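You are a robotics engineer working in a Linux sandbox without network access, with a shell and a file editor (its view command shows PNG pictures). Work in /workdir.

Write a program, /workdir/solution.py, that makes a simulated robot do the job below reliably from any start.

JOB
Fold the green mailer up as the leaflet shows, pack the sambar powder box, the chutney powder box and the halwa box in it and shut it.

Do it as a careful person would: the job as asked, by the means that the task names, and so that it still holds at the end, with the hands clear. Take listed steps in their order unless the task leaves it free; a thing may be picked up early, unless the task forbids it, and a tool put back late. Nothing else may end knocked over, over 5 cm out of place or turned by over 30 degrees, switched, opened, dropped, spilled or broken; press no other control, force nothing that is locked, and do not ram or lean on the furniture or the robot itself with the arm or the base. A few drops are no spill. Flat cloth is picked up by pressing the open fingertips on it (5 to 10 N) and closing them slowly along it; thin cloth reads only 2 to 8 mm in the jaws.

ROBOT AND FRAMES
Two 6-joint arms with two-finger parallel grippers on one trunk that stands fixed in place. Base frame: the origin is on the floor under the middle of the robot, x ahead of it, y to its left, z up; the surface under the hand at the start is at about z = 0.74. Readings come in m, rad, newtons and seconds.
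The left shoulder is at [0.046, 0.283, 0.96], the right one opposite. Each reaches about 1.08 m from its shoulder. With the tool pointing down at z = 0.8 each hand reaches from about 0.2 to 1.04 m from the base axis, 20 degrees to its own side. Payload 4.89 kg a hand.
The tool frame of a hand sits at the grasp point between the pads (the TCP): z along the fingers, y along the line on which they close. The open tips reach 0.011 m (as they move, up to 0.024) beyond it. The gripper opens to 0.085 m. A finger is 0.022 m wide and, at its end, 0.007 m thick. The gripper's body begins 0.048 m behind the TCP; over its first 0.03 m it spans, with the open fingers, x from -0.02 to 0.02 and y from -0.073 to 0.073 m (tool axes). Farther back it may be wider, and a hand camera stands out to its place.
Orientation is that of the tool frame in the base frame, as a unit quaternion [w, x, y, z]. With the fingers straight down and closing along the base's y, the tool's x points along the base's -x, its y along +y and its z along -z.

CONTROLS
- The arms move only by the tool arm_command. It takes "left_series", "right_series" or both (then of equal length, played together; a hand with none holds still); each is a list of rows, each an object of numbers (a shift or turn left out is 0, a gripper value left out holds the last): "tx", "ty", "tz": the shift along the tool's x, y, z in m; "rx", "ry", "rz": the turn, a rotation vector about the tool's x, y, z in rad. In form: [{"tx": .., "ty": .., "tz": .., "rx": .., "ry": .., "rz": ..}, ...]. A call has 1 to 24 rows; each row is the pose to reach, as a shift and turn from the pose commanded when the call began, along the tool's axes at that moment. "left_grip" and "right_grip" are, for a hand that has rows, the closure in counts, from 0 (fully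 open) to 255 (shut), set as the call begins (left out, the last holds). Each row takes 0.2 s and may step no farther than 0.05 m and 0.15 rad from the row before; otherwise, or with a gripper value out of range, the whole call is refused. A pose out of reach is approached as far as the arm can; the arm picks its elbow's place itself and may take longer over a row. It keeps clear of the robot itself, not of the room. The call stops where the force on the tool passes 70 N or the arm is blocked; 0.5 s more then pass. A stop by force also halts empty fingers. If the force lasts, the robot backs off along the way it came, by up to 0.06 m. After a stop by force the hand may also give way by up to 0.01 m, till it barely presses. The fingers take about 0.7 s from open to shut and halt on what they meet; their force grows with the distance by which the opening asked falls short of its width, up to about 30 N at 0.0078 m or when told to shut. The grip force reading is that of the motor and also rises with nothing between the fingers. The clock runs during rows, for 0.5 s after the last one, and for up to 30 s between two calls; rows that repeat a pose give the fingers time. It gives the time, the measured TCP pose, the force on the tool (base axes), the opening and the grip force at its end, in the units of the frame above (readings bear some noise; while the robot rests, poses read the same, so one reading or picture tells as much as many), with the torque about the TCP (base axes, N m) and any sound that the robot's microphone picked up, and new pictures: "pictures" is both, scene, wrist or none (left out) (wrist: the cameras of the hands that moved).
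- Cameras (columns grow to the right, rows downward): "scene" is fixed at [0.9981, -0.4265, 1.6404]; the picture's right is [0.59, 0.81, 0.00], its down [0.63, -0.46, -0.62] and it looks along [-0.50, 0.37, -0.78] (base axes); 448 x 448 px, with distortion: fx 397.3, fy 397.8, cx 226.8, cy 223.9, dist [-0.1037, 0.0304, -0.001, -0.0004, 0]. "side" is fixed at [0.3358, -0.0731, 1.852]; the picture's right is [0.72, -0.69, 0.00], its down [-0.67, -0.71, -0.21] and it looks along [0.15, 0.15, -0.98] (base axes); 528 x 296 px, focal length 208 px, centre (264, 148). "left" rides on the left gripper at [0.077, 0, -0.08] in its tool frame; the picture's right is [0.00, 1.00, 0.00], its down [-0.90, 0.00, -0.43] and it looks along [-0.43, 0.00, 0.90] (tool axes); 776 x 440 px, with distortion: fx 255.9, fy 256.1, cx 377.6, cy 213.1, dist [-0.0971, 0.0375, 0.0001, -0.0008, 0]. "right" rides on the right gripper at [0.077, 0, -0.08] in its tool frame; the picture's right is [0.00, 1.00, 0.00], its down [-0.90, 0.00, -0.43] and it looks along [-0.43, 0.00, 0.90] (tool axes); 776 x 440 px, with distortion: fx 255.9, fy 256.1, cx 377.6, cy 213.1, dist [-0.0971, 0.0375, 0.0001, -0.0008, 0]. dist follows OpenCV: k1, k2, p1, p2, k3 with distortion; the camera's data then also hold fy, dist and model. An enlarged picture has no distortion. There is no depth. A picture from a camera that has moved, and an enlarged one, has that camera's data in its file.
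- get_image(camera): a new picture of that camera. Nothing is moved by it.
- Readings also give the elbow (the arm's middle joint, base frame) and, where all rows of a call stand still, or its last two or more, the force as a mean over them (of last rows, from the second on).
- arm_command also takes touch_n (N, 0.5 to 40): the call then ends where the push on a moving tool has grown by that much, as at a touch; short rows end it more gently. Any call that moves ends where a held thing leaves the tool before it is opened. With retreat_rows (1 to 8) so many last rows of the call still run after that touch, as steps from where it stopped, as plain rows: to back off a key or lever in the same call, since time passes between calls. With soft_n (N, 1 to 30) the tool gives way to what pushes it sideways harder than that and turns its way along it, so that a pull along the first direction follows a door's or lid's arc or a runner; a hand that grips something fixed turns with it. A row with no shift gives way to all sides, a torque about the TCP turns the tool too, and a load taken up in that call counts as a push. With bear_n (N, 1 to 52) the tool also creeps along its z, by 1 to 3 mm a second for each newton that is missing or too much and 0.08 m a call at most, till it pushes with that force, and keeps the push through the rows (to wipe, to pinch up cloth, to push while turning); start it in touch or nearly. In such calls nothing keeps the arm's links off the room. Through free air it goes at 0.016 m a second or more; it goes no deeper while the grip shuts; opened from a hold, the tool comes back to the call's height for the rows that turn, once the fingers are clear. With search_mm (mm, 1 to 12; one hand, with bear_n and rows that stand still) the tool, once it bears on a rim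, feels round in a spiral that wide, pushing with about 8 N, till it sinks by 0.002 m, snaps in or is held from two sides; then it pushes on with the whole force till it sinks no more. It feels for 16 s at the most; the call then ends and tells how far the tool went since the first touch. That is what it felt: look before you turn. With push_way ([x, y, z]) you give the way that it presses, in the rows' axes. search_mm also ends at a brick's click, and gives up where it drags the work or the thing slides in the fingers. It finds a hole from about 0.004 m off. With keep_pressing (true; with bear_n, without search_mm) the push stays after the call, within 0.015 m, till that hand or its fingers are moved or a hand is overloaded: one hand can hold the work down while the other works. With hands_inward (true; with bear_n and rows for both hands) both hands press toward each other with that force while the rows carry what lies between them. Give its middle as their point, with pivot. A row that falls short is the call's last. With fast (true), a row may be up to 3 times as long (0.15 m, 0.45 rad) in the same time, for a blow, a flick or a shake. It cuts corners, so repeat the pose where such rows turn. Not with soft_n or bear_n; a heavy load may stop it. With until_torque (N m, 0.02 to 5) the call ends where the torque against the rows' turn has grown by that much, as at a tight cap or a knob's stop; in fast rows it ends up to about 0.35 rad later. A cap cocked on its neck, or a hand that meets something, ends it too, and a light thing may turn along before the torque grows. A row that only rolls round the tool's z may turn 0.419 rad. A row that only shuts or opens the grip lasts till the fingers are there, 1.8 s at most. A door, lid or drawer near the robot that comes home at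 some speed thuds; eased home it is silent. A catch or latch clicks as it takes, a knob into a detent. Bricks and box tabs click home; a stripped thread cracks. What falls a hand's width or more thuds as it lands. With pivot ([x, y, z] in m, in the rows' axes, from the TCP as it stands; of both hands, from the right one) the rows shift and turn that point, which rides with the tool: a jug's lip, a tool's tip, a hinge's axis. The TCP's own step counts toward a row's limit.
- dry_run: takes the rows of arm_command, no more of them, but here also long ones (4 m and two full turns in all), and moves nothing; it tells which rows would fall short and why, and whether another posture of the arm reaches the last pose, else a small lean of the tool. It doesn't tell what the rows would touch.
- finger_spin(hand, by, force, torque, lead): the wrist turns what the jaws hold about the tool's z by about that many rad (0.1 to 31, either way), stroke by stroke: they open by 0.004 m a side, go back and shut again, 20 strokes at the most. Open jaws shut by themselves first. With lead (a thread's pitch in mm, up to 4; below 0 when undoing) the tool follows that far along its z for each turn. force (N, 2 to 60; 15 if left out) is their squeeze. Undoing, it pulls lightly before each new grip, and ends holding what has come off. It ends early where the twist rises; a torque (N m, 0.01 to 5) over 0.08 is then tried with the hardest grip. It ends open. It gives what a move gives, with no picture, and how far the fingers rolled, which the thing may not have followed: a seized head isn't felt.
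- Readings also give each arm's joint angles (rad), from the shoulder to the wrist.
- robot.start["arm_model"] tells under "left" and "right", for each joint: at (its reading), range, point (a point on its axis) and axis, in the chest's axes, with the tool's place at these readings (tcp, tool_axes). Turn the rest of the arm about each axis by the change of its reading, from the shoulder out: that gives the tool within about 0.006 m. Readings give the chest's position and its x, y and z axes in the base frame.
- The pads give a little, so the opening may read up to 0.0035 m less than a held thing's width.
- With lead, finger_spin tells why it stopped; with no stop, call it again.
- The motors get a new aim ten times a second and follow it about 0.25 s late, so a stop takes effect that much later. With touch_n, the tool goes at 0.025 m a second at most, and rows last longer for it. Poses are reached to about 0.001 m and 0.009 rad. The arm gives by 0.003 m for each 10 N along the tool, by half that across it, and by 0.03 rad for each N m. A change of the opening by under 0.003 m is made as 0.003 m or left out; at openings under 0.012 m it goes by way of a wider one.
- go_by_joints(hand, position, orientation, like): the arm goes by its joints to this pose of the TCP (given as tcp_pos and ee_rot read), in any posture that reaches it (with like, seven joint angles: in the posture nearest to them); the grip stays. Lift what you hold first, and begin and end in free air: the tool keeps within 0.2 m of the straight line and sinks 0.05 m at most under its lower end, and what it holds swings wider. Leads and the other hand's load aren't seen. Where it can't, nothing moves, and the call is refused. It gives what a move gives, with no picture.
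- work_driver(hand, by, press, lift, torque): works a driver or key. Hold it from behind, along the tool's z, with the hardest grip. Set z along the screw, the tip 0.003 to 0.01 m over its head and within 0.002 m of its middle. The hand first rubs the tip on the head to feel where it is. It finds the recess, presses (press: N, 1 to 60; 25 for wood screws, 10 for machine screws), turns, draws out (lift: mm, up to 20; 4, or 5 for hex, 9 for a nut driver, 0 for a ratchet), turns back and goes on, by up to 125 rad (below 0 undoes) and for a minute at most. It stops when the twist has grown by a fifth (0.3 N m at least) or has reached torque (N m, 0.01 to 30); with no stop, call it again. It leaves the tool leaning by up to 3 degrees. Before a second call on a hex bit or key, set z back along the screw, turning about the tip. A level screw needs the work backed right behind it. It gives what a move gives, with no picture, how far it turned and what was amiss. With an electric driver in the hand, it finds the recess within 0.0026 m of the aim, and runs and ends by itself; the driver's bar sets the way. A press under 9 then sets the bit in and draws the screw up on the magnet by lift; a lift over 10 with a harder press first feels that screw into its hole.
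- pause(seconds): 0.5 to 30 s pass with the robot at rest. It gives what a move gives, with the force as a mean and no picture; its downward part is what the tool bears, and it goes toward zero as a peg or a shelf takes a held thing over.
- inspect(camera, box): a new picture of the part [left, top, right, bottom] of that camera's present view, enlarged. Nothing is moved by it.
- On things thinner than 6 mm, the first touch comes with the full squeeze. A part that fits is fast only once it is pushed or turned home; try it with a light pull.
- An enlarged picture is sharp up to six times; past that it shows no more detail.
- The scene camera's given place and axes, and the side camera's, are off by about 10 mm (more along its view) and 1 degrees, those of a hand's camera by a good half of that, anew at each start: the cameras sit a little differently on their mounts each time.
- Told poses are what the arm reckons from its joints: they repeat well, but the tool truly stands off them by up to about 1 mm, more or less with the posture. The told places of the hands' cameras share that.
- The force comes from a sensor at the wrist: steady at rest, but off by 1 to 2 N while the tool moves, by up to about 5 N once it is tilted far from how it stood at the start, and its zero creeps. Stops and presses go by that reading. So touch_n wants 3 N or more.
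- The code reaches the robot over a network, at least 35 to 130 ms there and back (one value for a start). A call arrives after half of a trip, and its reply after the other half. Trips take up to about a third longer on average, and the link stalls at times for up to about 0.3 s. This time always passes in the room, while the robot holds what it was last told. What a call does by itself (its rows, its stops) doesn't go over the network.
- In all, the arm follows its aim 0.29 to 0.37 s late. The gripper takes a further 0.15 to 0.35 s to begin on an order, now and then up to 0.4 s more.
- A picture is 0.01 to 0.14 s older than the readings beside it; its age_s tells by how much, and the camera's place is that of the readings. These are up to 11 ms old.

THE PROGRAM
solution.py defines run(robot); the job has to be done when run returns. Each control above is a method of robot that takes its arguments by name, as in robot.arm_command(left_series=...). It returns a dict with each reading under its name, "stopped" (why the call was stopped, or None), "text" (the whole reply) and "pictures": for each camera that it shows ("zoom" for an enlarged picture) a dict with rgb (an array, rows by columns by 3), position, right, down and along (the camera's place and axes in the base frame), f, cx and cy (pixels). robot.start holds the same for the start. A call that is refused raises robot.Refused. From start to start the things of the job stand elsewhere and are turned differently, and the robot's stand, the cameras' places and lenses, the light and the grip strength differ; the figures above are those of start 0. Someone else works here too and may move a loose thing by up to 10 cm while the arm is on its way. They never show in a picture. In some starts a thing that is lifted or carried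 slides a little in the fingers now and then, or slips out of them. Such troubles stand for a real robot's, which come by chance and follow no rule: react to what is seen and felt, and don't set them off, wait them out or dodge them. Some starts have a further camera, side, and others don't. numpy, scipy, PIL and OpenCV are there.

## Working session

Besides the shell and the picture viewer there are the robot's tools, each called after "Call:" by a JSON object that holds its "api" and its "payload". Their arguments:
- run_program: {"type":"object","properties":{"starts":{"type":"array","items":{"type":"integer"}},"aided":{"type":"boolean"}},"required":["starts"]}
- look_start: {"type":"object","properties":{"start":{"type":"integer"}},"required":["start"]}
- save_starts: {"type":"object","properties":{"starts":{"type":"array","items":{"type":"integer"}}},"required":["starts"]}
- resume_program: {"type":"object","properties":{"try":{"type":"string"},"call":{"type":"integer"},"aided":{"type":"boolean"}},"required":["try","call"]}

Start 0 reads:
time: 0.0
left_tcp_pos: [0.6601, 0.2249, 1.0714]
left_ee_rot: [0.0, 0.0, 1.0, 0.0]
left_contact_force: [0.0, 0.0, 0.0]
left_ft_torque: [0.0, 0.0, 0.0]
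left_finger_gap: 0.0852
left_grip_force: 0.2
left_joint angles: [0.099, 0.305, 0.0, 1.398, 1.703, 1.571, 0.101]
left_elbow: [0.1861, 0.3999, 1.3649]
right_tcp_pos: [0.5658, -0.2906, 1.0686]
right_ee_rot: [0.0, 0.0, 1.0, 0.0]
right_contact_force: [0.0, 0.0, 0.0]
right_ft_torque: [0.0, 0.0, 0.0]
right_finger_gap: 0.0852
right_grip_force: 0.0
right_joint angles: [-0.009, 0.047, 0.0, 1.714, 1.761, 1.571, -0.009]
right_elbow: [0.08, -0.4133, 1.385]
chest position: [0.0001, -0.0001, 0.96]
chest axes: [[1.0, 0.0, 0.0], [0.0, 1.0, 0.0], [0.0, 0.0, 1.0]]
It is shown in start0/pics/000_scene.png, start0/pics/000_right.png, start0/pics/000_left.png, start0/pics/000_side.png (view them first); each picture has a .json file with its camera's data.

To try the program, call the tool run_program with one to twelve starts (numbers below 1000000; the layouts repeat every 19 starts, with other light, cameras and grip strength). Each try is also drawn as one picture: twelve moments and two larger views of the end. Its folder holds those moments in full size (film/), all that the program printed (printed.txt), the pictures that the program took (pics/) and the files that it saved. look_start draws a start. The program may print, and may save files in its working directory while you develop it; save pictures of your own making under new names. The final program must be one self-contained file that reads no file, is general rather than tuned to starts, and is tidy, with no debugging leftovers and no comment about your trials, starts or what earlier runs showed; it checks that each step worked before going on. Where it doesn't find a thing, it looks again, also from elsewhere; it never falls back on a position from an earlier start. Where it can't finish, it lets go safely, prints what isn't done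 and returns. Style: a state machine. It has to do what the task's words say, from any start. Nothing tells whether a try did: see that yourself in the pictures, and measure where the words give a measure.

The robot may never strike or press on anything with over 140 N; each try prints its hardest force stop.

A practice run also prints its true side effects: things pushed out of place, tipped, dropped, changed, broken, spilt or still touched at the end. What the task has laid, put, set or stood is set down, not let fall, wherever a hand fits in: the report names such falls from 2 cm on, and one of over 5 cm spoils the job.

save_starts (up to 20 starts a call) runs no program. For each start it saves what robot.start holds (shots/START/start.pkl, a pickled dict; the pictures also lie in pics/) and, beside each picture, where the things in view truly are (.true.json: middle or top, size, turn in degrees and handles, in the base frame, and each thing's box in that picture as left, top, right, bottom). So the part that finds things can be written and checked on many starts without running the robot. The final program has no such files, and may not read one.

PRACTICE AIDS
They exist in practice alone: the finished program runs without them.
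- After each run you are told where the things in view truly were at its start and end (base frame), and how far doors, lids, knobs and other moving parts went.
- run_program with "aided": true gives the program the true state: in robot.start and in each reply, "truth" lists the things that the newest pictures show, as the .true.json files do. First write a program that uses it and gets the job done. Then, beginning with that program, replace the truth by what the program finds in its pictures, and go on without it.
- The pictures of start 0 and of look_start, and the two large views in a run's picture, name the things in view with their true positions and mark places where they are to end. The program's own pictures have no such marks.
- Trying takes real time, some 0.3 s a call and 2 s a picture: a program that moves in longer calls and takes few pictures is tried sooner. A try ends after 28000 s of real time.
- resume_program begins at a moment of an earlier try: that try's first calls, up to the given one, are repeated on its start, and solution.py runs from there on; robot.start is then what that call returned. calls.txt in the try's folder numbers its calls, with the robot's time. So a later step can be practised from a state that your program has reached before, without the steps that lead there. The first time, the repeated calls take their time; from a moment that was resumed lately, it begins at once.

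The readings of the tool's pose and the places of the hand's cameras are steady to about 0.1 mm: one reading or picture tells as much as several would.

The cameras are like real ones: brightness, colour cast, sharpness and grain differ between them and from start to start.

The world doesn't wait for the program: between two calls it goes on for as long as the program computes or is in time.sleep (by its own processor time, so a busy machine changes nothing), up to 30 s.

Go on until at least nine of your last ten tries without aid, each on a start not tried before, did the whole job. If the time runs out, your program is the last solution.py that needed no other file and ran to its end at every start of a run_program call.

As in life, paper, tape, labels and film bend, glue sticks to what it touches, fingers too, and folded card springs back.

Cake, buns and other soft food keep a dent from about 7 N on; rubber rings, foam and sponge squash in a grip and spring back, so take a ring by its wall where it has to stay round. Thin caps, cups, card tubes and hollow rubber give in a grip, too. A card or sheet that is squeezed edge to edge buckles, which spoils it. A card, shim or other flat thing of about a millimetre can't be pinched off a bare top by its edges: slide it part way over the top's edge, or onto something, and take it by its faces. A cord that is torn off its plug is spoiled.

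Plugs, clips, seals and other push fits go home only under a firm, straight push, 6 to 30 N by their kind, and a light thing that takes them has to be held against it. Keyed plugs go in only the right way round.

```bash
cd /workdir; ls -laR . | head -50; cat start0/pics/*.json; nproc; free -g
```

```text
.:
total 16
drwxr-xr-x  4 agent agent 4096 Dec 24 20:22 .
drwxr-xr-x 22 root  root  4096 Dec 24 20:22 ..
drwxr-xr-x  2 agent agent 4096 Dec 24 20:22 pics
drwxr-xr-x  3 agent agent 4096 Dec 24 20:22 start0

./pics:
total 8
drwxr-xr-x 2 agent agent 4096 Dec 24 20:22 .
drwxr-xr-x 4 agent agent 4096 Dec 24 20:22 ..

./start0:
total 12
drwxr-xr-x 3 agent agent 4096 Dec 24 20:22 .
drwxr-xr-x 4 agent agent 4096 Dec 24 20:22 ..
drwxr-xr-x 2 agent agent 4096 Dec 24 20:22 pics

./start0/pics:
total 1456
drwxr-xr-x 2 agent agent   4096 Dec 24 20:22 .
drwxr-xr-x 3 agent agent   4096 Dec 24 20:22 ..
-rw-r--r-- 1 agent agent    274 Jan  1  1970 000_left.json
-rw-r--r-- 1 agent agent 387077 Jan  1  1970 000_left.png
-rw-r--r-- 1 agent agent    277 Jan  1  1970 000_right.json
-rw-r--r-- 1 agent agent 489273 Jan  1  1970 000_right.png
-rw-r--r-- 1 agent agent    275 Jan  1  1970 000_scene.json
-rw-r--r-- 1 agent agent 287118 Jan  1  1970 000_scene.png
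-rw-r--r-- 1 agent agent    198 Jan  1  1970 000_side.json
-rw-r--r-- 1 agent agent 292048 Jan  1  1970 000_side.png
{"position": [0.584, 0.2244, 1.1521], "right": [-0.001, 1.0, -0.0012], "down": [0.9021, 0.0014, 0.4316], "along": [0.4316, -0.0006, -0.9021], "f": 255.9, "cx": 377.6, "cy": 213.1, "fy": 256.1, "dist": [-0.0971, 0.0375, 0.0001, -0.0008, 0], "model": "radial", "age_s": 0.028}{"position": [0.4883, -0.2904, 1.1491], "right": [-0.0011, 1.0, -0.0014], "down": [0.9025, 0.0015, 0.4308], "along": [0.4308, -0.0008, -0.9025], "f": 255.9, "cx": 377.6, "cy": 213.1, "fy": 256.1, "dist": [-0.0971, 0.0375, 0.0001, -0.0008, 0], "model": "radial", "age_s": 0.036}{"position": [0.9981, -0.4265, 1.6404], "right": [0.5918, 0.8061, 0.0], "down": [0.6312, -0.4634, -0.622], "along": [-0.5014, 0.3681, -0.783], "f": 397.3, "cx": 226.8, "cy": 223.9, "fy": 397.8, "dist": [-0.1037, 0.0304, -0.001, -0.0004, 0], "model": "radial", "age_s": 0.058}{"position": [0.3358, -0.0731, 1.852], "right": [0.7232, -0.6907, 0.0], "down": [-0.6747, -0.7064, -0.2142], "along": [0.1479, 0.1549, -0.9768], "f": 207.8, "cx": 264.0, "cy": 148.0, "age_s": 0.106}2
               total        used        free      shared  buff/cache   available
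Mem:               3           0           3           0           0           3
Swap:              0           0           0
```

View /workdir/start0/pics/000_scene.png

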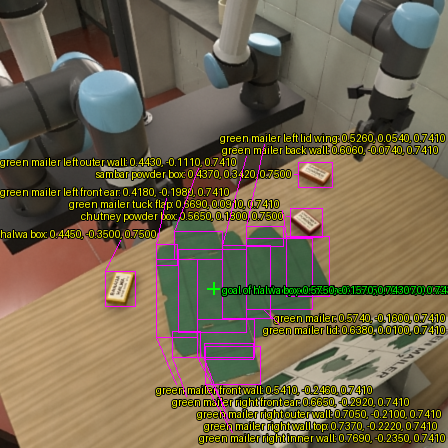

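View /workdir/start0/pics/000_right.png

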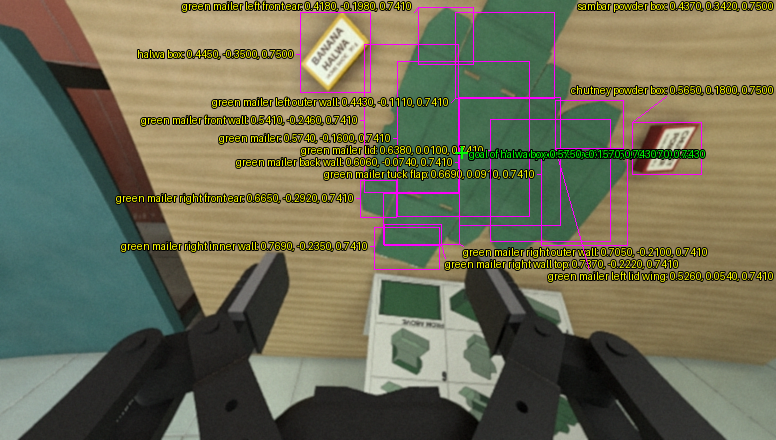

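View /workdir/start0/pics/000_left.png

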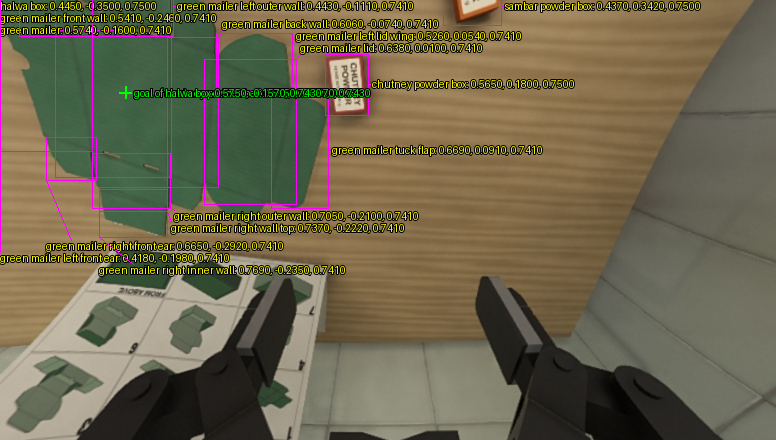

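View /workdir/start0/pics/000_side.png

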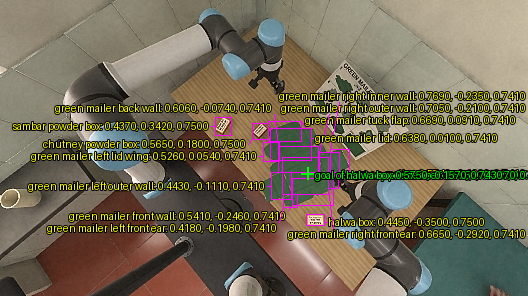

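Call:
{"api": "save_starts", "payload": {"starts": [0,1,2,3,4,5,6,7,8,9,10,11,12,13,14,15,16,17,18]}}

```text
shots/0: start.pkl, pics/000_scene.true.json, pics/000_right.true.json, pics/000_left.true.json, pics/000_side.true.json
shots/1: start.pkl, pics/000_scene.true.json, pics/000_right.true.json, pics/000_left.true.json, pics/000_side.true.json
shots/2: start.pkl, pics/000_scene.true.json, pics/000_right.true.json, pics/000_left.true.json, pics/000_side.true.json
shots/3: start.pkl, pics/000_scene.true.json, pics/000_right.true.json, pics/000_left.true.json, pics/000_side.true.json
shots/4: start.pkl, pics/000_scene.true.json, pics/000_right.true.json, pics/000_left.true.json, pics/000_side.true.json
shots/5: start.pkl, pics/000_scene.true.json, pics/000_right.true.json, pics/000_left.true.json, pics/000_side.true.json
shots/6: start.pkl, pics/000_scene.true.json, pics/000_right.true.json, pics/000_left.true.json, pics/000_side.true.json
shots/7: start.pkl, pics/000_scene.true.json, pics/000_right.true.json, pics/000_left.true.json, pics/000_side.true.json
shots/8: start.pkl, pics/000_scene.true.json, pics/000_right.true.json, pics/000_left.true.json, pics/000_side.true.json
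shots/9: start.pkl, pics/000_scene.true.json, pics/000_right.true.json, pics/000_left.true.json, pics/000_side.true.json
shots/10: start.pkl, pics/000_scene.true.json, pics/000_right.true.json, pics/000_left.true.json, pics/000_side.true.json
shots/11: start.pkl, pics/000_scene.true.json, pics/000_right.true.json, pics/000_left.true.json, pics/000_side.true.json
shots/12: start.pkl, pics/000_scene.true.json, pics/000_right.true.json, pics/000_left.true.json, pics/000_side.true.json
shots/13: start.pkl, pics/000_scene.true.json, pics/000_right.true.json, pics/000_left.true.json, pics/000_side.true.json
shots/14: start.pkl, pics/000_scene.true.json, pics/000_right.true.json, pics/000_left.true.json, pics/000_side.true.json
shots/15: start.pkl, pics/000_scene.true.json, pics/000_right.true.json, pics/000_left.true.json, pics/000_side.true.json
shots/16: start.pkl, pics/000_scene.true.json, pics/000_right.true.json, pics/000_left.true.json, pics/000_side.true.json
shots/17: start.pkl, pics/000_scene.true.json, pics/000_right.true.json, pics/000_left.true.json, pics/000_side.true.json
shots/18: start.pkl, pics/000_scene.true.json, pics/000_right.true.json, pics/000_left.true.json, pics/000_side.true.json
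```

```bash
cd /workdir; ls shots/0 shots/0/pics; cat shots/0/pics/000_side.true.json; echo; python3 -c "
import pickle
s=pickle.load(open('shots/0/start.pkl','rb'))
for k,v in s.items():
    if k=='pictures':
        for c,p in v.items(): print(c,{a:(b.shape if hasattr(b,'shape') and a=='rgb' else b) for a,b in p.items()})
    else: print(k,v)
"; python3 -V; pip list 2>/dev/null
```

```text
shots/0:
pics
start.pkl

shots/0/pics:
000_left.json
000_left.png
000_left.true.json
000_right.json
000_right.png
000_right.true.json
000_scene.json
000_scene.png
000_scene.true.json
000_side.json
000_side.png
000_side.true.json
{"time_s": 0.0, "things": [{"name": "green mailer", "centre": [0.574, -0.16, 0.741], "size": [0.216, 0.121, 0.003], "yaw": -21.0, "tilt": 0, "foot_top_z": [0.74, 0.743], "box": [282, 157, 328, 194]}, {"name": "sambar powder box", "centre": [0.437, 0.342, 0.75], "size": [0.09, 0.052, 0.02], "yaw": 17.0, "tilt": 0, "foot_top_z": [0.74, 0.76], "box": [215, 117, 231, 135]}, {"name": "green mailer inside", "top": [0.575, -0.157, 0.743], "size": [0.172, 0.094], "yaw": -21.0}, {"name": "chutney powder box", "centre": [0.565, 0.18, 0.75], "size": [0.075, 0.05, 0.02], "yaw": 4.0, "tilt": 0, "foot_top_z": [0.74, 0.76], "box": [252, 123, 268, 139]}, {"name": "halwa box", "centre": [0.445, -0.35, 0.75], "size": [0.085, 0.05, 0.02], "yaw": 136.0, "tilt": 0, "foot_top_z": [0.74, 0.76], "box": [306, 214, 324, 225]}, {"name": "green mailer front wall", "centre": [0.541, -0.246, 0.741], "moves": "turns", "axis": [-0.93, 0.35, 0.0], "pivot": [0.552, -0.217, 0.741], "now": 0.0, "shut_open": [90.0, 0.0], "box": [292, 178, 333, 205]}, {"name": "green mailer right front ear", "centre": [0.665, -0.292, 0.741], "handles": [[0.686, -0.296, 0.741]], "moves": "turns", "axis": [-0.35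, -0.93, 0.0], "pivot": [0.639, -0.284, 0.741], "now": -0.0, "shut_open": [90.0, 0.0], "box": [328, 175, 338, 188]}, {"name": "green mailer tuck flap", "centre": [0.669, 0.091, 0.741], "handles": [[0.676, 0.11, 0.741]], "moves": "turns", "axis": [0.93, -0.35, 0.0], "pivot": [0.659, 0.065, 0.741], "now": -0.0, "shut_open": [90.0, 0.0], "box": [268, 121, 301, 141]}, {"name": "green mailer right outer wall", "centre": [0.705, -0.21, 0.741], "moves": "turns", "axis": [-0.35, -0.93, 0.0], "pivot": [0.675, -0.199, 0.741], "now": -0.0, "shut_open": [90.0, 0.0], "box": [319, 152, 339, 178]}, {"name": "green mailer left front ear", "centre": [0.418, -0.198, 0.741], "handles": [[0.399, -0.187, 0.741]], "moves": "turns", "axis": [0.35, 0.93, 0.0], "pivot": [0.443, -0.21, 0.741], "now": -0.0, "shut_open": [90.0, 0.0], "box": [283, 194, 297, 207]}, {"name": "green mailer right wall top", "centre": [0.737, -0.222, 0.741], "moves": "turns", "axis": [-0.35, -0.93, 0.0], "pivot": [0.734, -0.221, 0.741], "now": 0.0, "shut_open": [90.0, 0.0]}, {"name": "green mailer right inner wall", "centre": [0.769, -0.235, 0.741], "handles": [[0.791, -0.243, 0.741]], "moves": "turns", "axis": [-0.35, -0.93, 0.0], "pivot": [0.74, -0.223, 0.741], "now": 0.0, "shut_open": [90.0, 0.0], "box": [330, 149, 349, 172]}, {"name": "green mailer left outer wall", "centre": [0.443, -0.111, 0.741], "moves": "turns", "axis": [0.35, 0.93, 0.0], "pivot": [0.472, -0.122, 0.741], "now": -0.0, "shut_open": [90.0, 0.0], "box": [271, 172, 291, 199]}, {"name": "green mailer back wall", "centre": [0.606, -0.074, 0.741], "moves": "turns", "axis": [0.93, -0.35, 0.0], "pivot": [0.595, -0.104, 0.741], "now": -0.0, "shut_open": [90.0, 0.0], "box": [278, 146, 318, 172]}, {"name": "green mailer lid", "centre": [0.638, 0.01, 0.741],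 "moves": "turns", "axis": [0.93, -0.35, 0.0], "pivot": [0.617, -0.045, 0.741], "now": -0.0, "shut_open": [90.0, 0.0], "box": [270, 128, 311, 160]}, {"name": "green mailer left lid wing", "centre": [0.526, 0.054, 0.741], "handles": [[0.509, 0.074, 0.741]], "moves": "turns", "axis": [0.35, 0.93, 0.0], "pivot": [0.547, 0.043, 0.741], "now": 0.0, "shut_open": [90.0, 0.0], "box": [263, 142, 279, 161]}]}
stopped None
text time: 0.0
left_tcp_pos: [0.6601, 0.2249, 1.0714]
left_ee_rot: [0.0, 0.0, 1.0, 0.0]
left_contact_force: [0.0, 0.0, 0.0]
left_ft_torque: [0.0, 0.0, 0.0]
left_finger_gap: 0.0852
left_grip_force: 0.2
left_joint angles: [0.099, 0.305, 0.0, 1.398, 1.703, 1.571, 0.101]
left_elbow: [0.1861, 0.3999, 1.3649]
right_tcp_pos: [0.5658, -0.2906, 1.0686]
right_ee_rot: [0.0, 0.0, 1.0, 0.0]
right_contact_force: [0.0, 0.0, 0.0]
right_ft_torque: [0.0, 0.0, 0.0]
right_finger_gap: 0.0852
right_grip_force: 0.0
right_joint angles: [-0.009, 0.047, 0.0, 1.714, 1.761, 1.571, -0.009]
right_elbow: [0.08, -0.4133, 1.385]
chest position: [0.0001, -0.0001, 0.96]
chest axes: [[1.0, 0.0, 0.0], [0.0, 1.0, 0.0], [0.0, 0.0, 1.0]]
time 0.0
left_tcp_pos [0.6601, 0.2249, 1.0714]
left_ee_rot [0.0, 0.0, 1.0, 0.0]
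left_contact_force [0.0, 0.0, 0.0]
left_ft_torque [0.0, 0.0, 0.0]
left_finger_gap 0.0852
left_grip_force 0.2
left_joint angles [0.099, 0.305, 0.0, 1.398, 1.703, 1.571, 0.101]
left_elbow [0.1861, 0.3999, 1.3649]
right_tcp_pos [0.5658, -0.2906, 1.0686]
right_ee_rot [0.0, 0.0, 1.0, 0.0]
right_contact_force [0.0, 0.0, 0.0]
right_ft_torque [0.0, 0.0, 0.0]
right_finger_gap 0.0852
right_grip_force 0.0
right_joint angles [-0.009, 0.047, 0.0, 1.714, 1.761, 1.571, -0.009]
right_elbow [0.08, -0.4133, 1.385]
chest position [0.0001, -0.0001, 0.96]
chest axes [[1.0, 0.0, 0.0], [0.0, 1.0, 0.0], [0.0, 0.0, 1.0]]
scene {'position': array([ 0.9981, -0.4265,  1.6404]), 'right': array([0.5918, 0.8061, 0.    ]), 'down': array([ 0.6312, -0.4634, -0.622 ]), 'along': array([-0.5014,  0.3681, -0.783 ]), 'f': 397.3, 'cx': 226.8, 'cy': 223.9, 'fy': 397.8, 'dist': array([-0.1037,  0.0304, -0.001 , -0.0004,  0.    ]), 'model': 'radial', 'age_s': 0.058, 'rgb': (448, 448, 3)}
right {'position': array([ 0.4883, -0.2904,  1.1491]), 'right': array([-0.0011,  1.    , -0.0014]), 'down': array([0.9025, 0.0015, 0.4308]), 'along': array([ 4.308e-01, -8.000e-04, -9.025e-01]), 'f': 255.9, 'cx': 377.6, 'cy': 213.1, 'fy': 256.1, 'dist': array([-0.0971,  0.0375,  0.0001, -0.0008,  0.    ]), 'model': 'radial', 'age_s': 0.036, 'rgb': (440, 776, 3)}
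left {'position': array([0.584 , 0.2244, 1.1521]), 'right': array([-0.001 ,  1.    , -0.0012]), 'down': array([0.9021, 0.0014, 0.4316]), 'along': array([ 4.316e-01, -6.000e-04, -9.021e-01]), 'f': 255.9, 'cx': 377.6, 'cy': 213.1, 'fy': 256.1, 'dist': array([-0.0971,  0.0375,  0.0001, -0.0008,  0.    ]), 'model': 'radial', 'age_s': 0.028, 'rgb': (440, 776, 3)}
side {'position': array([ 0.3358, -0.0731,  1.852 ]), 'right': array([ 0.7232, -0.6907,  0.    ]), 'down': array([-0.6747, -0.7064, -0.2142]), 'along': array([ 0.1479,  0.1549, -0.9768]), 'f': 207.8, 'cx': 264.0, 'cy': 148.0, 'age_s': 0.106, 'rgb': (296, 528, 3)}
arm_model {'left': {'at': [0.10036, 0.30543, 0.0, 1.39766, 1.70362, 1.57097, 0.10053], 'range': [[-2.96706, 2.96706], [-1.65806, 1.95477], [0.0, 0.0], [0.03491, 2.86234], [-1.15192, 4.76475], [-2.96706, 2.96706], [-3.05433, 3.05433]], 'point': [[0.06, 0.42, 0.0], [0.0462, 0.2827, 0.0], [0.0462, 0.2827, 0.0], [0.1865, 0.4002, 0.4053], [0.5731, 0.3613, 0.3536], [0.5604, 0.235, 0.3536], [0.6599, 0.225, 0.2536]], 'axis': [[0.0, 0.0, -1.0], [0.1001, 0.995, 0.0], [0.0, 0.0, 0.0], [0.1001, 0.995, 0.0], [-0.1001, -0.995, 0.0], [0.995, -0.1001, 0.0005], [-0.0005, -0.0001, 1.0]], 'slides': [False, False, False, False, False, False, False], 'tcp': [0.66, 0.225, 0.1116], 'tool_axes': [[-1.0, -0.0002, -0.0005], [-0.0002, 1.0, 0.0001], [0.0005, 0.0001, -1.0]]}, 'right': {'at': [-0.00873, 0.04643, 0.0, 1.71426, 1.76051, 1.57115, -0.00855], 'range': [[-2.96706, 2.96706], [-1.65806, 1.95477], [0.0, 0.0], [0.03491, 2.86234], [-1.15192, 4.76475], [-2.96706, 2.96706], [-3.05433, 3.05433]], 'point': [[0.06, -0.42, 0.0], [0.0612, -0.282, 0.0], [0.0612, -0.282, 0.0], [0.0798, -0.4132, 0.4245], [0.4647, -0.4166, 0.3506], [0.4658, -0.2896, 0.3506], [0.5658, -0.2905, 0.2506]], 'axis':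 [[0.0, 0.0, 1.0], [0.0088, 1.0, 0.0], [0.0, 0.0, 0.0], [0.0088, 1.0, 0.0], [-0.0088, -1.0, 0.0], [-1.0, 0.0088, 0.0002], [-0.0002, -0.0003, -1.0]], 'slides': [False, False, False, False, False, False, False], 'tcp': [0.5658, -0.2905, 0.1085], 'tool_axes': [[-1.0, 0.0003, 0.0002], [0.0003, 1.0, -0.0003], [-0.0002, -0.0003, -1.0]]}}
Python 3.13.15
```

```bash
cd /workdir; python3 -c "
from PIL import Image
ims=[Image.open(f'shots/{i}/pics/000_scene.png') for i in range(19)]
print([i.size for i in ims])
W=5
for k,sub in enumerate([ims[:10],ims[10:]]):
    m=Image.new('RGB',(448*4,448*3))
    for i,im in enumerate(sub): m.paste(im.resize((448,448)),((i%4)*448,(i//4)*448))
    m.save(f'/tmp/m{k}.png')
"
```

```text
[(448, 448), (448, 448), (448, 448), (448, 448), (448, 448), (448, 448), (448, 448), (448, 448), (448, 448), (448, 448), (448, 448), (448, 448), (448, 448), (448, 448), (448, 448), (448, 448), (448, 448), (448, 448), (448, 448)]
```

View /tmp/m0.png

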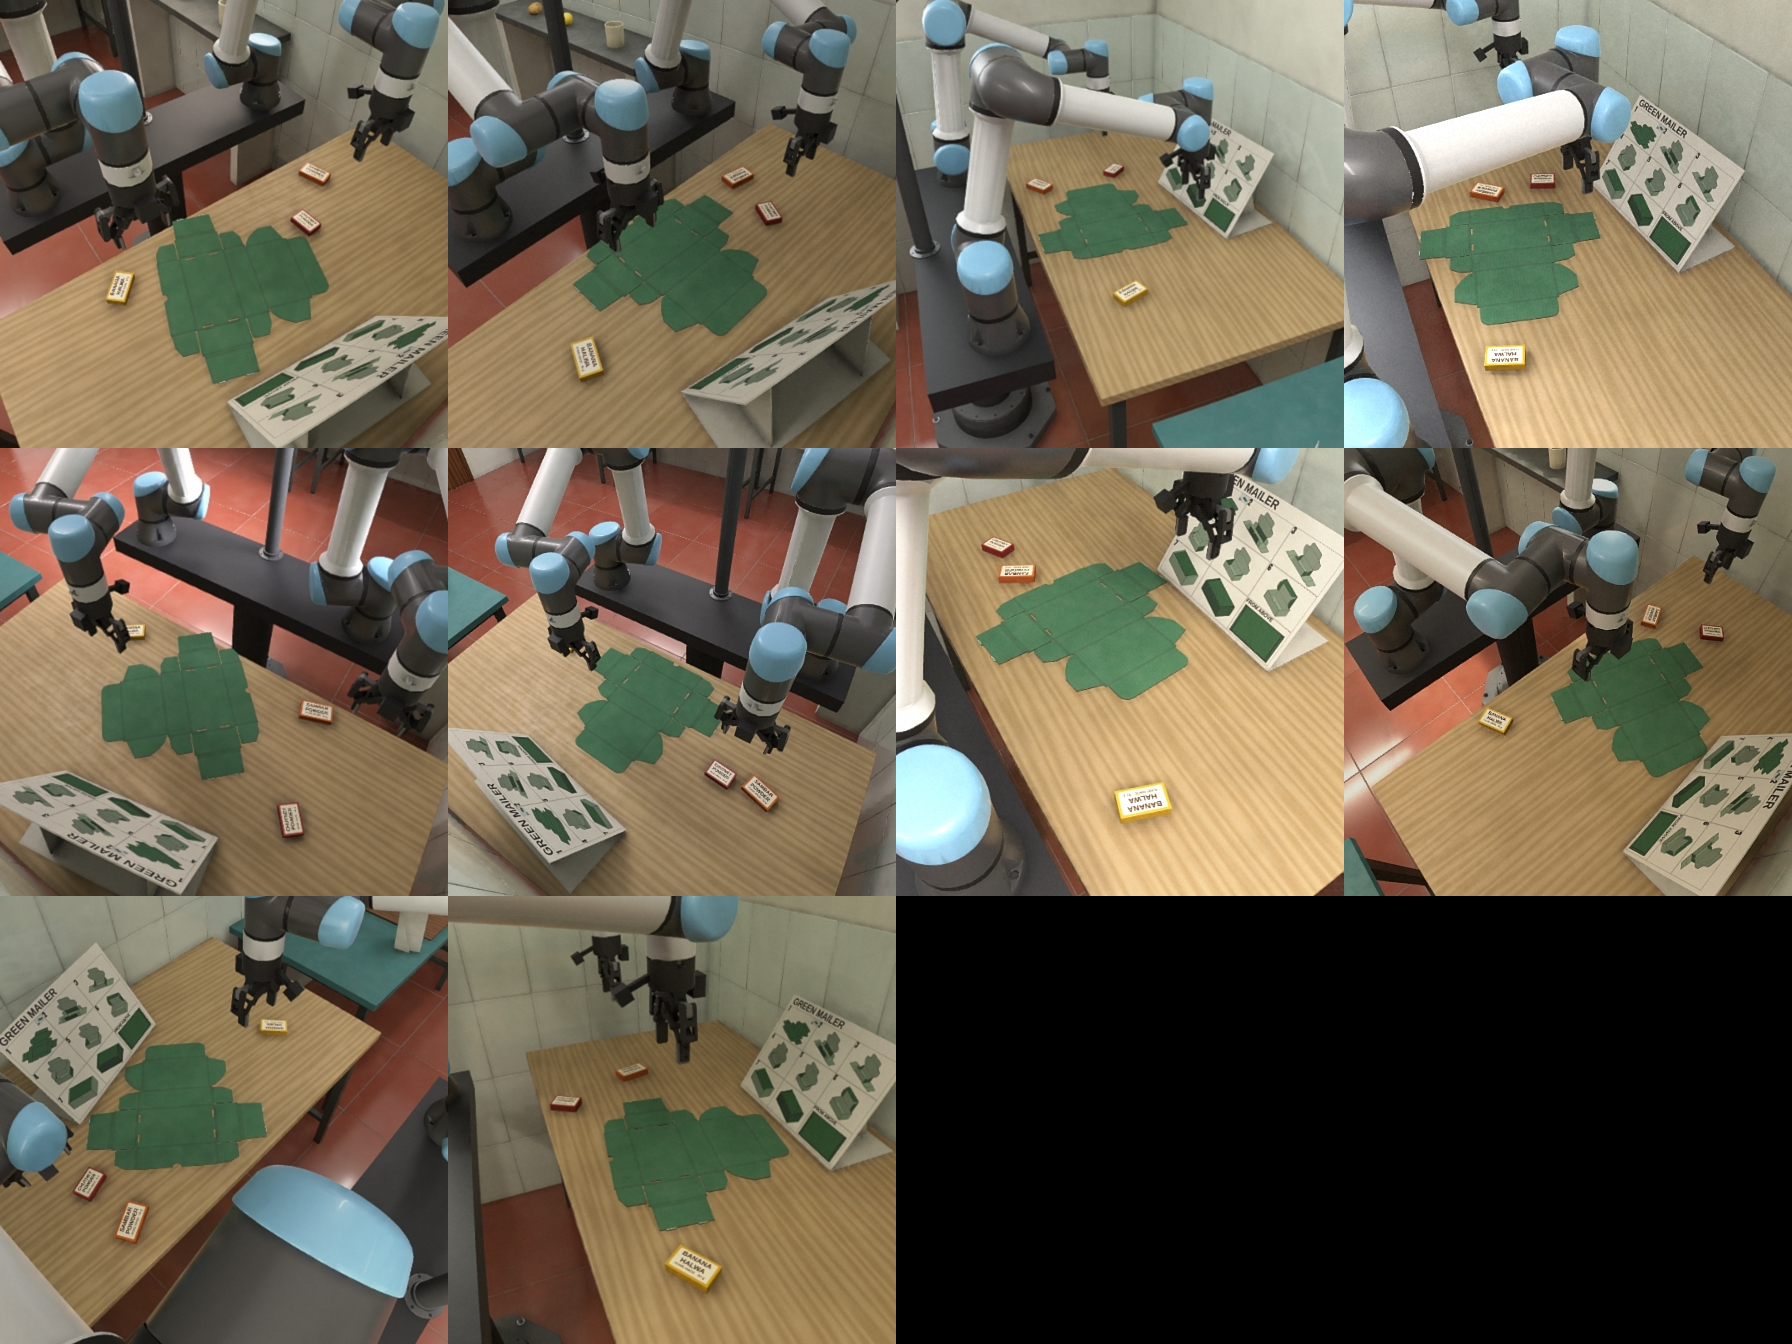

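View /tmp/m1.png

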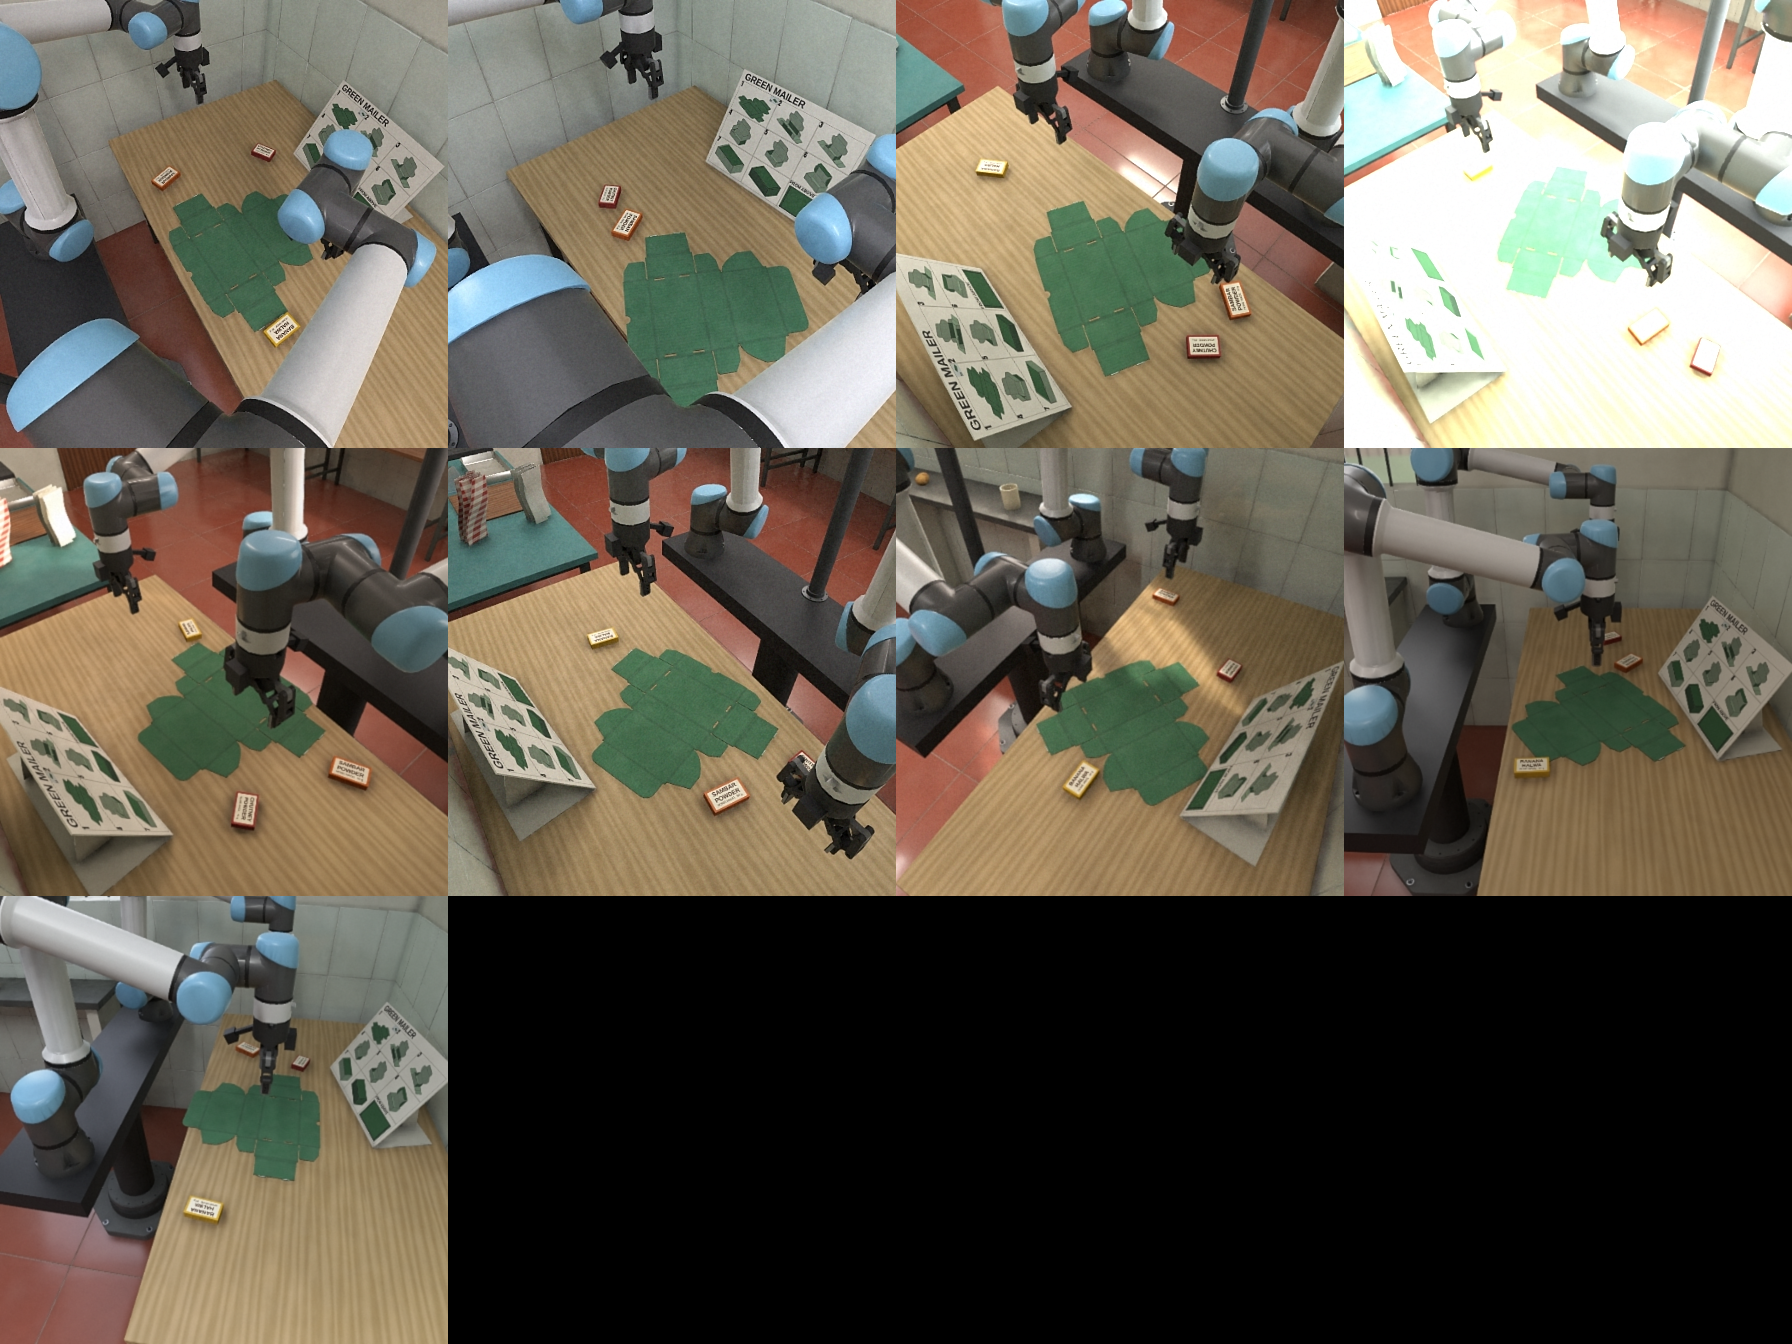

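```bash
cd /workdir; python3 -c "
import json,glob,pickle
for i in range(19):
    T={}
    for f in glob.glob(f'shots/{i}/pics/*.true.json'):
        for t in json.load(open(f))['things']: T[t['name']]=t
    s=pickle.load(open(f'shots/{i}/start.pkl','rb'))
    print(i,list(s['pictures']),s['left_tcp_pos'],s['right_tcp_pos'],s['chest position'], s['pictures']['scene']['position'],s['pictures']['left']['f'],s['pictures']['left']['rgb'].shape)
    for n,t in T.items():
        if 'moves' not in t: print('    ',n,t.get('centre',t.get('top')),t['size'],t['yaw'])
"; python3 -c "
import importlib
for m in ['numpy','scipy','cv2','PIL','mujoco','matplotlib','skimage','torch','sklearn','numba']:
    try: print(m,importlib.import_module(m).__version__)
    except Exception as e: print(m,'no')"; which gcc g++
```

```text
0 ['scene', 'right', 'left', 'side'] [0.6601, 0.2249, 1.0714] [0.5658, -0.2906, 1.0686] [0.0001, -0.0001, 0.96] [ 0.9981 -0.4265  1.6404] 255.9 (440, 776, 3)
     green mailer [0.574, -0.16, 0.741] [0.216, 0.121, 0.003] -21.0
     sambar powder box [0.437, 0.342, 0.75] [0.09, 0.052, 0.02] 17.0
     green mailer inside [0.575, -0.157, 0.743] [0.172, 0.094] -21.0
     chutney powder box [0.565, 0.18, 0.75] [0.075, 0.05, 0.02] 4.0
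     halwa box [0.445, -0.35, 0.75] [0.085, 0.05, 0.02] 136.0
1 ['scene', 'right', 'left', 'side'] [0.6389, 0.1339, 0.9843] [0.5195, -0.2925, 0.9876] [-0.0, 0.0, 0.9598] [ 0.9563 -0.6471  1.561 ] 255.9 (440, 776, 3)
     green mailer [0.42, -0.126, 0.741] [0.216, 0.121, 0.003] -93.0
     sambar powder box [0.406, 0.243, 0.75] [0.09, 0.052, 0.02] -102.0
     green mailer inside [0.424, -0.126, 0.743] [0.172, 0.094] -93.0
     chutney powder box [0.568, 0.171, 0.75] [0.075, 0.05, 0.02] -31.0
     halwa box [0.538, -0.467, 0.75] [0.085, 0.05, 0.02] -25.0
2 ['scene', 'right', 'left', 'side'] [0.554, 0.2566, 0.974] [0.6391, -0.2764, 0.9969] [-0.0, 0.0001, 0.9601] [ 0.0194 -1.3919  1.7156] 255.9 (440, 776, 3)
     green mailer [0.497, -0.027, 0.741] [0.216, 0.121, 0.003] -2.0
     sambar powder box [0.336, 0.333, 0.75] [0.09, 0.052, 0.02] -56.0
     green mailer inside [0.497, -0.023, 0.743] [0.172, 0.094] -2.0
     chutney powder box [0.631, 0.344, 0.75] [0.075, 0.05, 0.02] -142.0
     halwa box [0.428, -0.35, 0.75] [0.085, 0.05, 0.02] 19.0
3 ['scene', 'right', 'left', 'side'] [0.6069, 0.4575, 1.0223] [0.5511, -0.1038, 1.0796] [0.0, 0.0001, 0.9599] [ 0.1651 -0.8884  1.7045] 255.9 (440, 776, 3)
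     green mailer [0.471, 0.149, 0.741] [0.216, 0.121, 0.003] 165.0
     sambar powder box [0.472, 0.345, 0.75] [0.09, 0.052, 0.02] 138.0
     green mailer inside [0.47, 0.145, 0.743] [0.172, 0.094] 165.0
     chutney powder box [0.641, 0.326, 0.75] [0.075, 0.05, 0.02] -23.0
     halwa box [0.325, -0.226, 0.75] [0.085, 0.05, 0.02] 158.0
4 ['scene', 'right', 'left', 'side'] [0.5253, 0.548, 1.03] [0.6512, -0.0516, 0.9962] [0.0, -0.0, 0.9602] [0.9985 0.4843 1.6611] 255.9 (440, 776, 3)
     green mailer [0.522, 0.135, 0.741] [0.216, 0.121, 0.003] -136.0
     sambar powder box [0.401, 0.419, 0.75] [0.09, 0.052, 0.02] 109.0
     green mailer inside [0.525, 0.132, 0.743] [0.172, 0.094] -136.0
     chutney powder box [0.7, 0.496, 0.75] [0.075, 0.05, 0.02] -141.0
     halwa box [0.462, -0.2, 0.75] [0.085, 0.05, 0.02] 127.0
5 ['scene', 'right', 'left', 'side'] [0.5534, 0.358, 1.0291] [0.5483, -0.1144, 0.9817] [0.0, 0.0001, 0.9602] [0.9097 0.4062 1.6603] 255.9 (440, 776, 3)
     green mailer [0.387, 0.007, 0.741] [0.216, 0.121, 0.003] -92.0
     sambar powder box [0.532, 0.44, 0.75] [0.09, 0.052, 0.02] 75.0
     green mailer inside [0.391, 0.007, 0.743] [0.172, 0.094] -92.0
     chutney powder box [0.54, 0.324, 0.75] [0.075, 0.05, 0.02] 85.0
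     halwa box [0.378, -0.364, 0.75] [0.085, 0.05, 0.02] -172.0
6 ['scene', 'right', 'left', 'side'] [0.5768, 0.2949, 1.0787] [0.628, -0.1562, 0.9985] [0.0002, -0.0, 0.96] [ 0.0831 -0.7315  1.4853] 255.9 (440, 776, 3)
     green mailer [0.487, 0.069, 0.741] [0.216, 0.121, 0.003] -173.0
     sambar powder box [0.415, 0.257, 0.75] [0.09, 0.052, 0.02] 151.0
     green mailer inside [0.488, 0.065, 0.743] [0.172, 0.094] -173.0
     chutney powder box [0.417, 0.399, 0.75] [0.075, 0.05, 0.02] -63.0
     halwa box [0.337, -0.437, 0.75] [0.085, 0.05, 0.02] 161.0
     leaflet [0.83, -0.115, 0.873] [0.42, 0.193, 0.265] -91.0
7 ['scene', 'right', 'left', 'side'] [0.5911, 0.3398, 1.0171] [0.6083, -0.1328, 1.0492] [-0.0, -0.0001, 0.9601] [ 0.8915 -0.4618  1.6565] 255.9 (440, 776, 3)
     green mailer [0.57, 0.054, 0.741] [0.216, 0.121, 0.003] -108.0
     sambar powder box [0.447, 0.299, 0.75] [0.09, 0.052, 0.02] -63.0
     green mailer inside [0.573, 0.052, 0.743] [0.172, 0.094] -108.0
     chutney powder box [0.634, 0.394, 0.75] [0.075, 0.05, 0.02] 40.0
     halwa box [0.412, -0.334, 0.75] [0.085, 0.05, 0.02] 24.0
8 ['scene', 'right', 'left', 'side'] [0.6031, 0.3601, 0.9889] [0.5355, -0.1646, 1.0551] [-0.0, -0.0003, 0.9599] [0.1597 0.3389 1.6058] 255.9 (440, 776, 3)
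     green mailer [0.615, 0.05, 0.741] [0.216, 0.121, 0.003] -132.0
     sambar powder box [0.493, 0.304, 0.75] [0.09, 0.052, 0.02] -60.0
     green mailer inside [0.618, 0.047, 0.743] [0.172, 0.094] -132.0
     chutney powder box [0.643, 0.317, 0.75] [0.075, 0.05, 0.02] -70.0
     halwa box [0.654, -0.411, 0.75] [0.085, 0.05, 0.02] 40.0
9 ['scene', 'right', 'left', 'side'] [0.5829, 0.4037, 1.0157] [0.5521, -0.0978, 1.0624] [-0.0001, -0.0001, 0.9601] [ 0.2848 -0.7061  1.3558] 255.9 (440, 776, 3)
     green mailer [0.572, 0.027, 0.741] [0.216, 0.121, 0.003] -99.0
     sambar powder box [0.634, 0.425, 0.75] [0.09, 0.052, 0.02] 13.0
     green mailer inside [0.576, 0.027, 0.743] [0.172, 0.094] -99.0
     chutney powder box [0.406, 0.319, 0.75] [0.075, 0.05, 0.02] -33.0
     halwa box [0.499, -0.309, 0.75] [0.085, 0.05, 0.02] -58.0
10 ['scene', 'right', 'left', 'side'] [0.6027, 0.5312, 1.0243] [0.6258, -0.0354, 0.983] [0.0002, -0.0002, 0.9601] [ 0.265  -0.2727  1.6466] 255.9 (440, 776, 3)
     green mailer [0.492, 0.144, 0.741] [0.216, 0.121, 0.003] -88.0
     sambar powder box [0.459, 0.501, 0.75] [0.09, 0.052, 0.02] -159.0
     green mailer inside [0.496, 0.145, 0.743] [0.172, 0.094] -88.0
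     chutney powder box [0.816, 0.436, 0.75] [0.075, 0.05, 0.02] -60.0
     halwa box [0.51, -0.128, 0.75] [0.085, 0.05, 0.02] -172.0
11 ['scene', 'right', 'left', 'side'] [0.6656, 0.3524, 1.0806] [0.6434, -0.2812, 1.0147] [0.0, -0.0002, 0.96] [ 0.1786 -0.4224  1.6569] 255.9 (440, 776, 3)
     green mailer [0.469, -0.035, 0.741] [0.216, 0.121, 0.003] -119.0
     sambar powder box [0.523, 0.263, 0.75] [0.09, 0.052, 0.02] -150.0
     green mailer inside [0.473, -0.037, 0.743] [0.172, 0.094] -119.0
     chutney powder box [0.542, 0.384, 0.75] [0.075, 0.05, 0.02] -135.0
     halwa box [0.469, -0.32, 0.75] [0.085, 0.05, 0.02] 118.0
12 ['scene', 'right', 'left', 'side'] [0.5603, 0.2995, 1.0068] [0.5447, -0.1333, 1.053] [-0.0001, -0.0001, 0.96] [0.9259 0.4355 1.7083] 255.9 (440, 776, 3)
     green mailer [0.638, 0.081, 0.741] [0.216, 0.121, 0.003] 64.0
     sambar powder box [0.443, 0.381, 0.75] [0.09, 0.052, 0.02] -127.0
     green mailer inside [0.635, 0.082, 0.743] [0.172, 0.094] 64.0
     chutney powder box [0.589, 0.394, 0.75] [0.075, 0.05, 0.02] -47.0
     halwa box [0.593, -0.393, 0.75] [0.085, 0.05, 0.02] -55.0
13 ['scene', 'right', 'left', 'side'] [0.6386, 0.3364, 1.0091] [0.6289, -0.2042, 0.9828] [-0.0001, 0.0001, 0.96] [0.9894 0.5576 1.6244] 255.9 (440, 776, 3)
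     green mailer [0.546, -0.017, 0.741] [0.216, 0.121, 0.003] 33.0
     sambar powder box [0.59, 0.386, 0.75] [0.09, 0.052, 0.02] -8.0
     green mailer inside [0.544, -0.013, 0.743] [0.172, 0.094] 33.0
     chutney powder box [0.553, 0.526, 0.75] [0.075, 0.05, 0.02] 19.0
     halwa box [0.576, -0.349, 0.75] [0.085, 0.05, 0.02] -179.0
14 ['scene', 'right', 'left', 'side'] [0.587, 0.1474, 1.0371] [0.5895, -0.3346, 0.983] [0.0001, 0.0002, 0.96] [0.8969 0.4549 1.5633] 255.9 (440, 776, 3)
     green mailer [0.414, -0.079, 0.741] [0.216, 0.121, 0.003] -83.0
     sambar powder box [0.382, 0.271, 0.75] [0.09, 0.052, 0.02] 118.0
     green mailer inside [0.418, -0.078, 0.743] [0.172, 0.094] -83.0
     chutney powder box [0.63, 0.188, 0.75] [0.075, 0.05, 0.02] 42.0
     halwa box [0.382, -0.38, 0.75] [0.085, 0.05, 0.02] -105.0
15 ['scene', 'right', 'left', 'side'] [0.603, 0.5363, 1.0074] [0.5581, -0.0525, 1.0659] [-0.0, 0.0001, 0.96] [0.9023 0.5912 1.5963] 255.9 (440, 776, 3)
     green mailer [0.486, 0.089, 0.741] [0.216, 0.121, 0.003] -71.0
     sambar powder box [0.585, 0.365, 0.75] [0.09, 0.052, 0.02] 172.0
     green mailer inside [0.49, 0.09, 0.743] [0.172, 0.094] -71.0
     chutney powder box [0.383, 0.418, 0.75] [0.075, 0.05, 0.02] 94.0
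     halwa box [0.582, -0.239, 0.75] [0.085, 0.05, 0.02] -10.0
16 ['scene', 'right', 'left', 'side'] [0.5415, 0.1439, 1.0366] [0.5067, -0.3229, 0.9818] [-0.0, 0.0, 0.9598] [ 0.8307 -0.6668  1.5701] 255.9 (440, 776, 3)
     green mailer [0.53, -0.145, 0.741] [0.216, 0.121, 0.003] -121.0
     sambar powder box [0.437, 0.364, 0.75] [0.09, 0.052, 0.02] -3.0
     green mailer inside [0.534, -0.147, 0.743] [0.172, 0.094] -121.0
     chutney powder box [0.763, 0.124, 0.75] [0.075, 0.05, 0.02] -99.0
     halwa box [0.561, -0.398, 0.75] [0.085, 0.05, 0.02] 87.0
17 ['scene', 'right', 'left', 'side'] [0.5586, 0.2789, 1.0583] [0.5242, -0.1978, 1.017] [-0.0, -0.0001, 0.9599] [ 0.4629 -1.1281  1.5445] 255.9 (440, 776, 3)
     green mailer [0.593, -0.047, 0.741] [0.216, 0.121, 0.003] 123.0
     sambar powder box [0.659, 0.188, 0.75] [0.09, 0.052, 0.02] -135.0
     green mailer inside [0.59, -0.049, 0.743] [0.172, 0.094] 123.0
     chutney powder box [0.606, 0.363, 0.75] [0.075, 0.05, 0.02] -152.0
     halwa box [0.372, -0.308, 0.75] [0.085, 0.05, 0.02] 4.0
18 ['scene', 'right', 'left', 'side'] [0.5685, 0.2219, 1.0172] [0.5603, -0.3049, 1.015] [-0.0002, -0.0, 0.96] [ 0.5498 -0.9459  1.4621] 255.9 (440, 776, 3)
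     green mailer [0.619, -0.131, 0.741] [0.216, 0.121, 0.003] 87.0
     sambar powder box [0.484, 0.258, 0.75] [0.09, 0.052, 0.02] -33.0
     green mailer inside [0.615, -0.13, 0.743] [0.172, 0.094] 87.0
     chutney powder box [0.691, 0.187, 0.75] [0.075, 0.05, 0.02] -113.0
     halwa box [0.441, -0.497, 0.75] [0.085, 0.05, 0.02] 173.0
numpy 2.3.5
scipy 1.16.1
cv2 4.12.0
PIL 12.3.0
mujoco 3.10.0
matplotlib no
skimage no
torch no
sklearn no
numba nowhich: no gcc in (/usr/local/sbin:/usr/local/bin:/usr/sbin:/usr/bin:/sbin:/bin)
which: no g++ in (/usr/local/sbin:/usr/local/bin:/usr/sbin:/usr/bin:/sbin:/bin)
```

```bash
mkdir -p /workdir/dev; cd /workdir; cat > solution.py <<'EOF'
import numpy as np, json
from scipy.spatial.transform import Rotation as Rot
def q2R(q): return Rot.from_quat([q[1],q[2],q[3],q[0]]).as_matrix()
def R2q(R):
    q=Rot.from_matrix(R).as_quat(); return [float(q[3]),float(q[0]),float(q[1]),float(q[2])]
def run(robot):
    s=robot.start
    for t in s.get('truth',[]) if isinstance(s.get('truth'),list) else [s.get('truth')]: print(t)
    robot.inspect(camera='scene',box=[260,0,448,200])
    robot.inspect(camera='scene',box=[260,0,360,100])
    robot.inspect(camera='scene',box=[340,20,448,130])
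    robot.inspect(camera='scene',box=[260,60,360,160])
    robot.inspect(camera='scene',box=[320,110,448,220])
    robot.inspect(camera='scene',box=[70,100,300,260])
    D=np.array([[-1,0,0],[0,1,0],[0,0,-1.]])
    R=Rot.from_euler('y',-25,degrees=True).as_matrix()@D
    r=robot.go_by_joints(hand='right',position=[0.66,-0.11,1.02],orientation=R2q(R))
    print(r['text'])
    r=robot.get_image(camera='right')
    print(r.keys())
    for t in r.get('truth'): print(t)
    robot.inspect(camera='right',box=[240,0,520,280])
EOF
```

```text
(no output)
```

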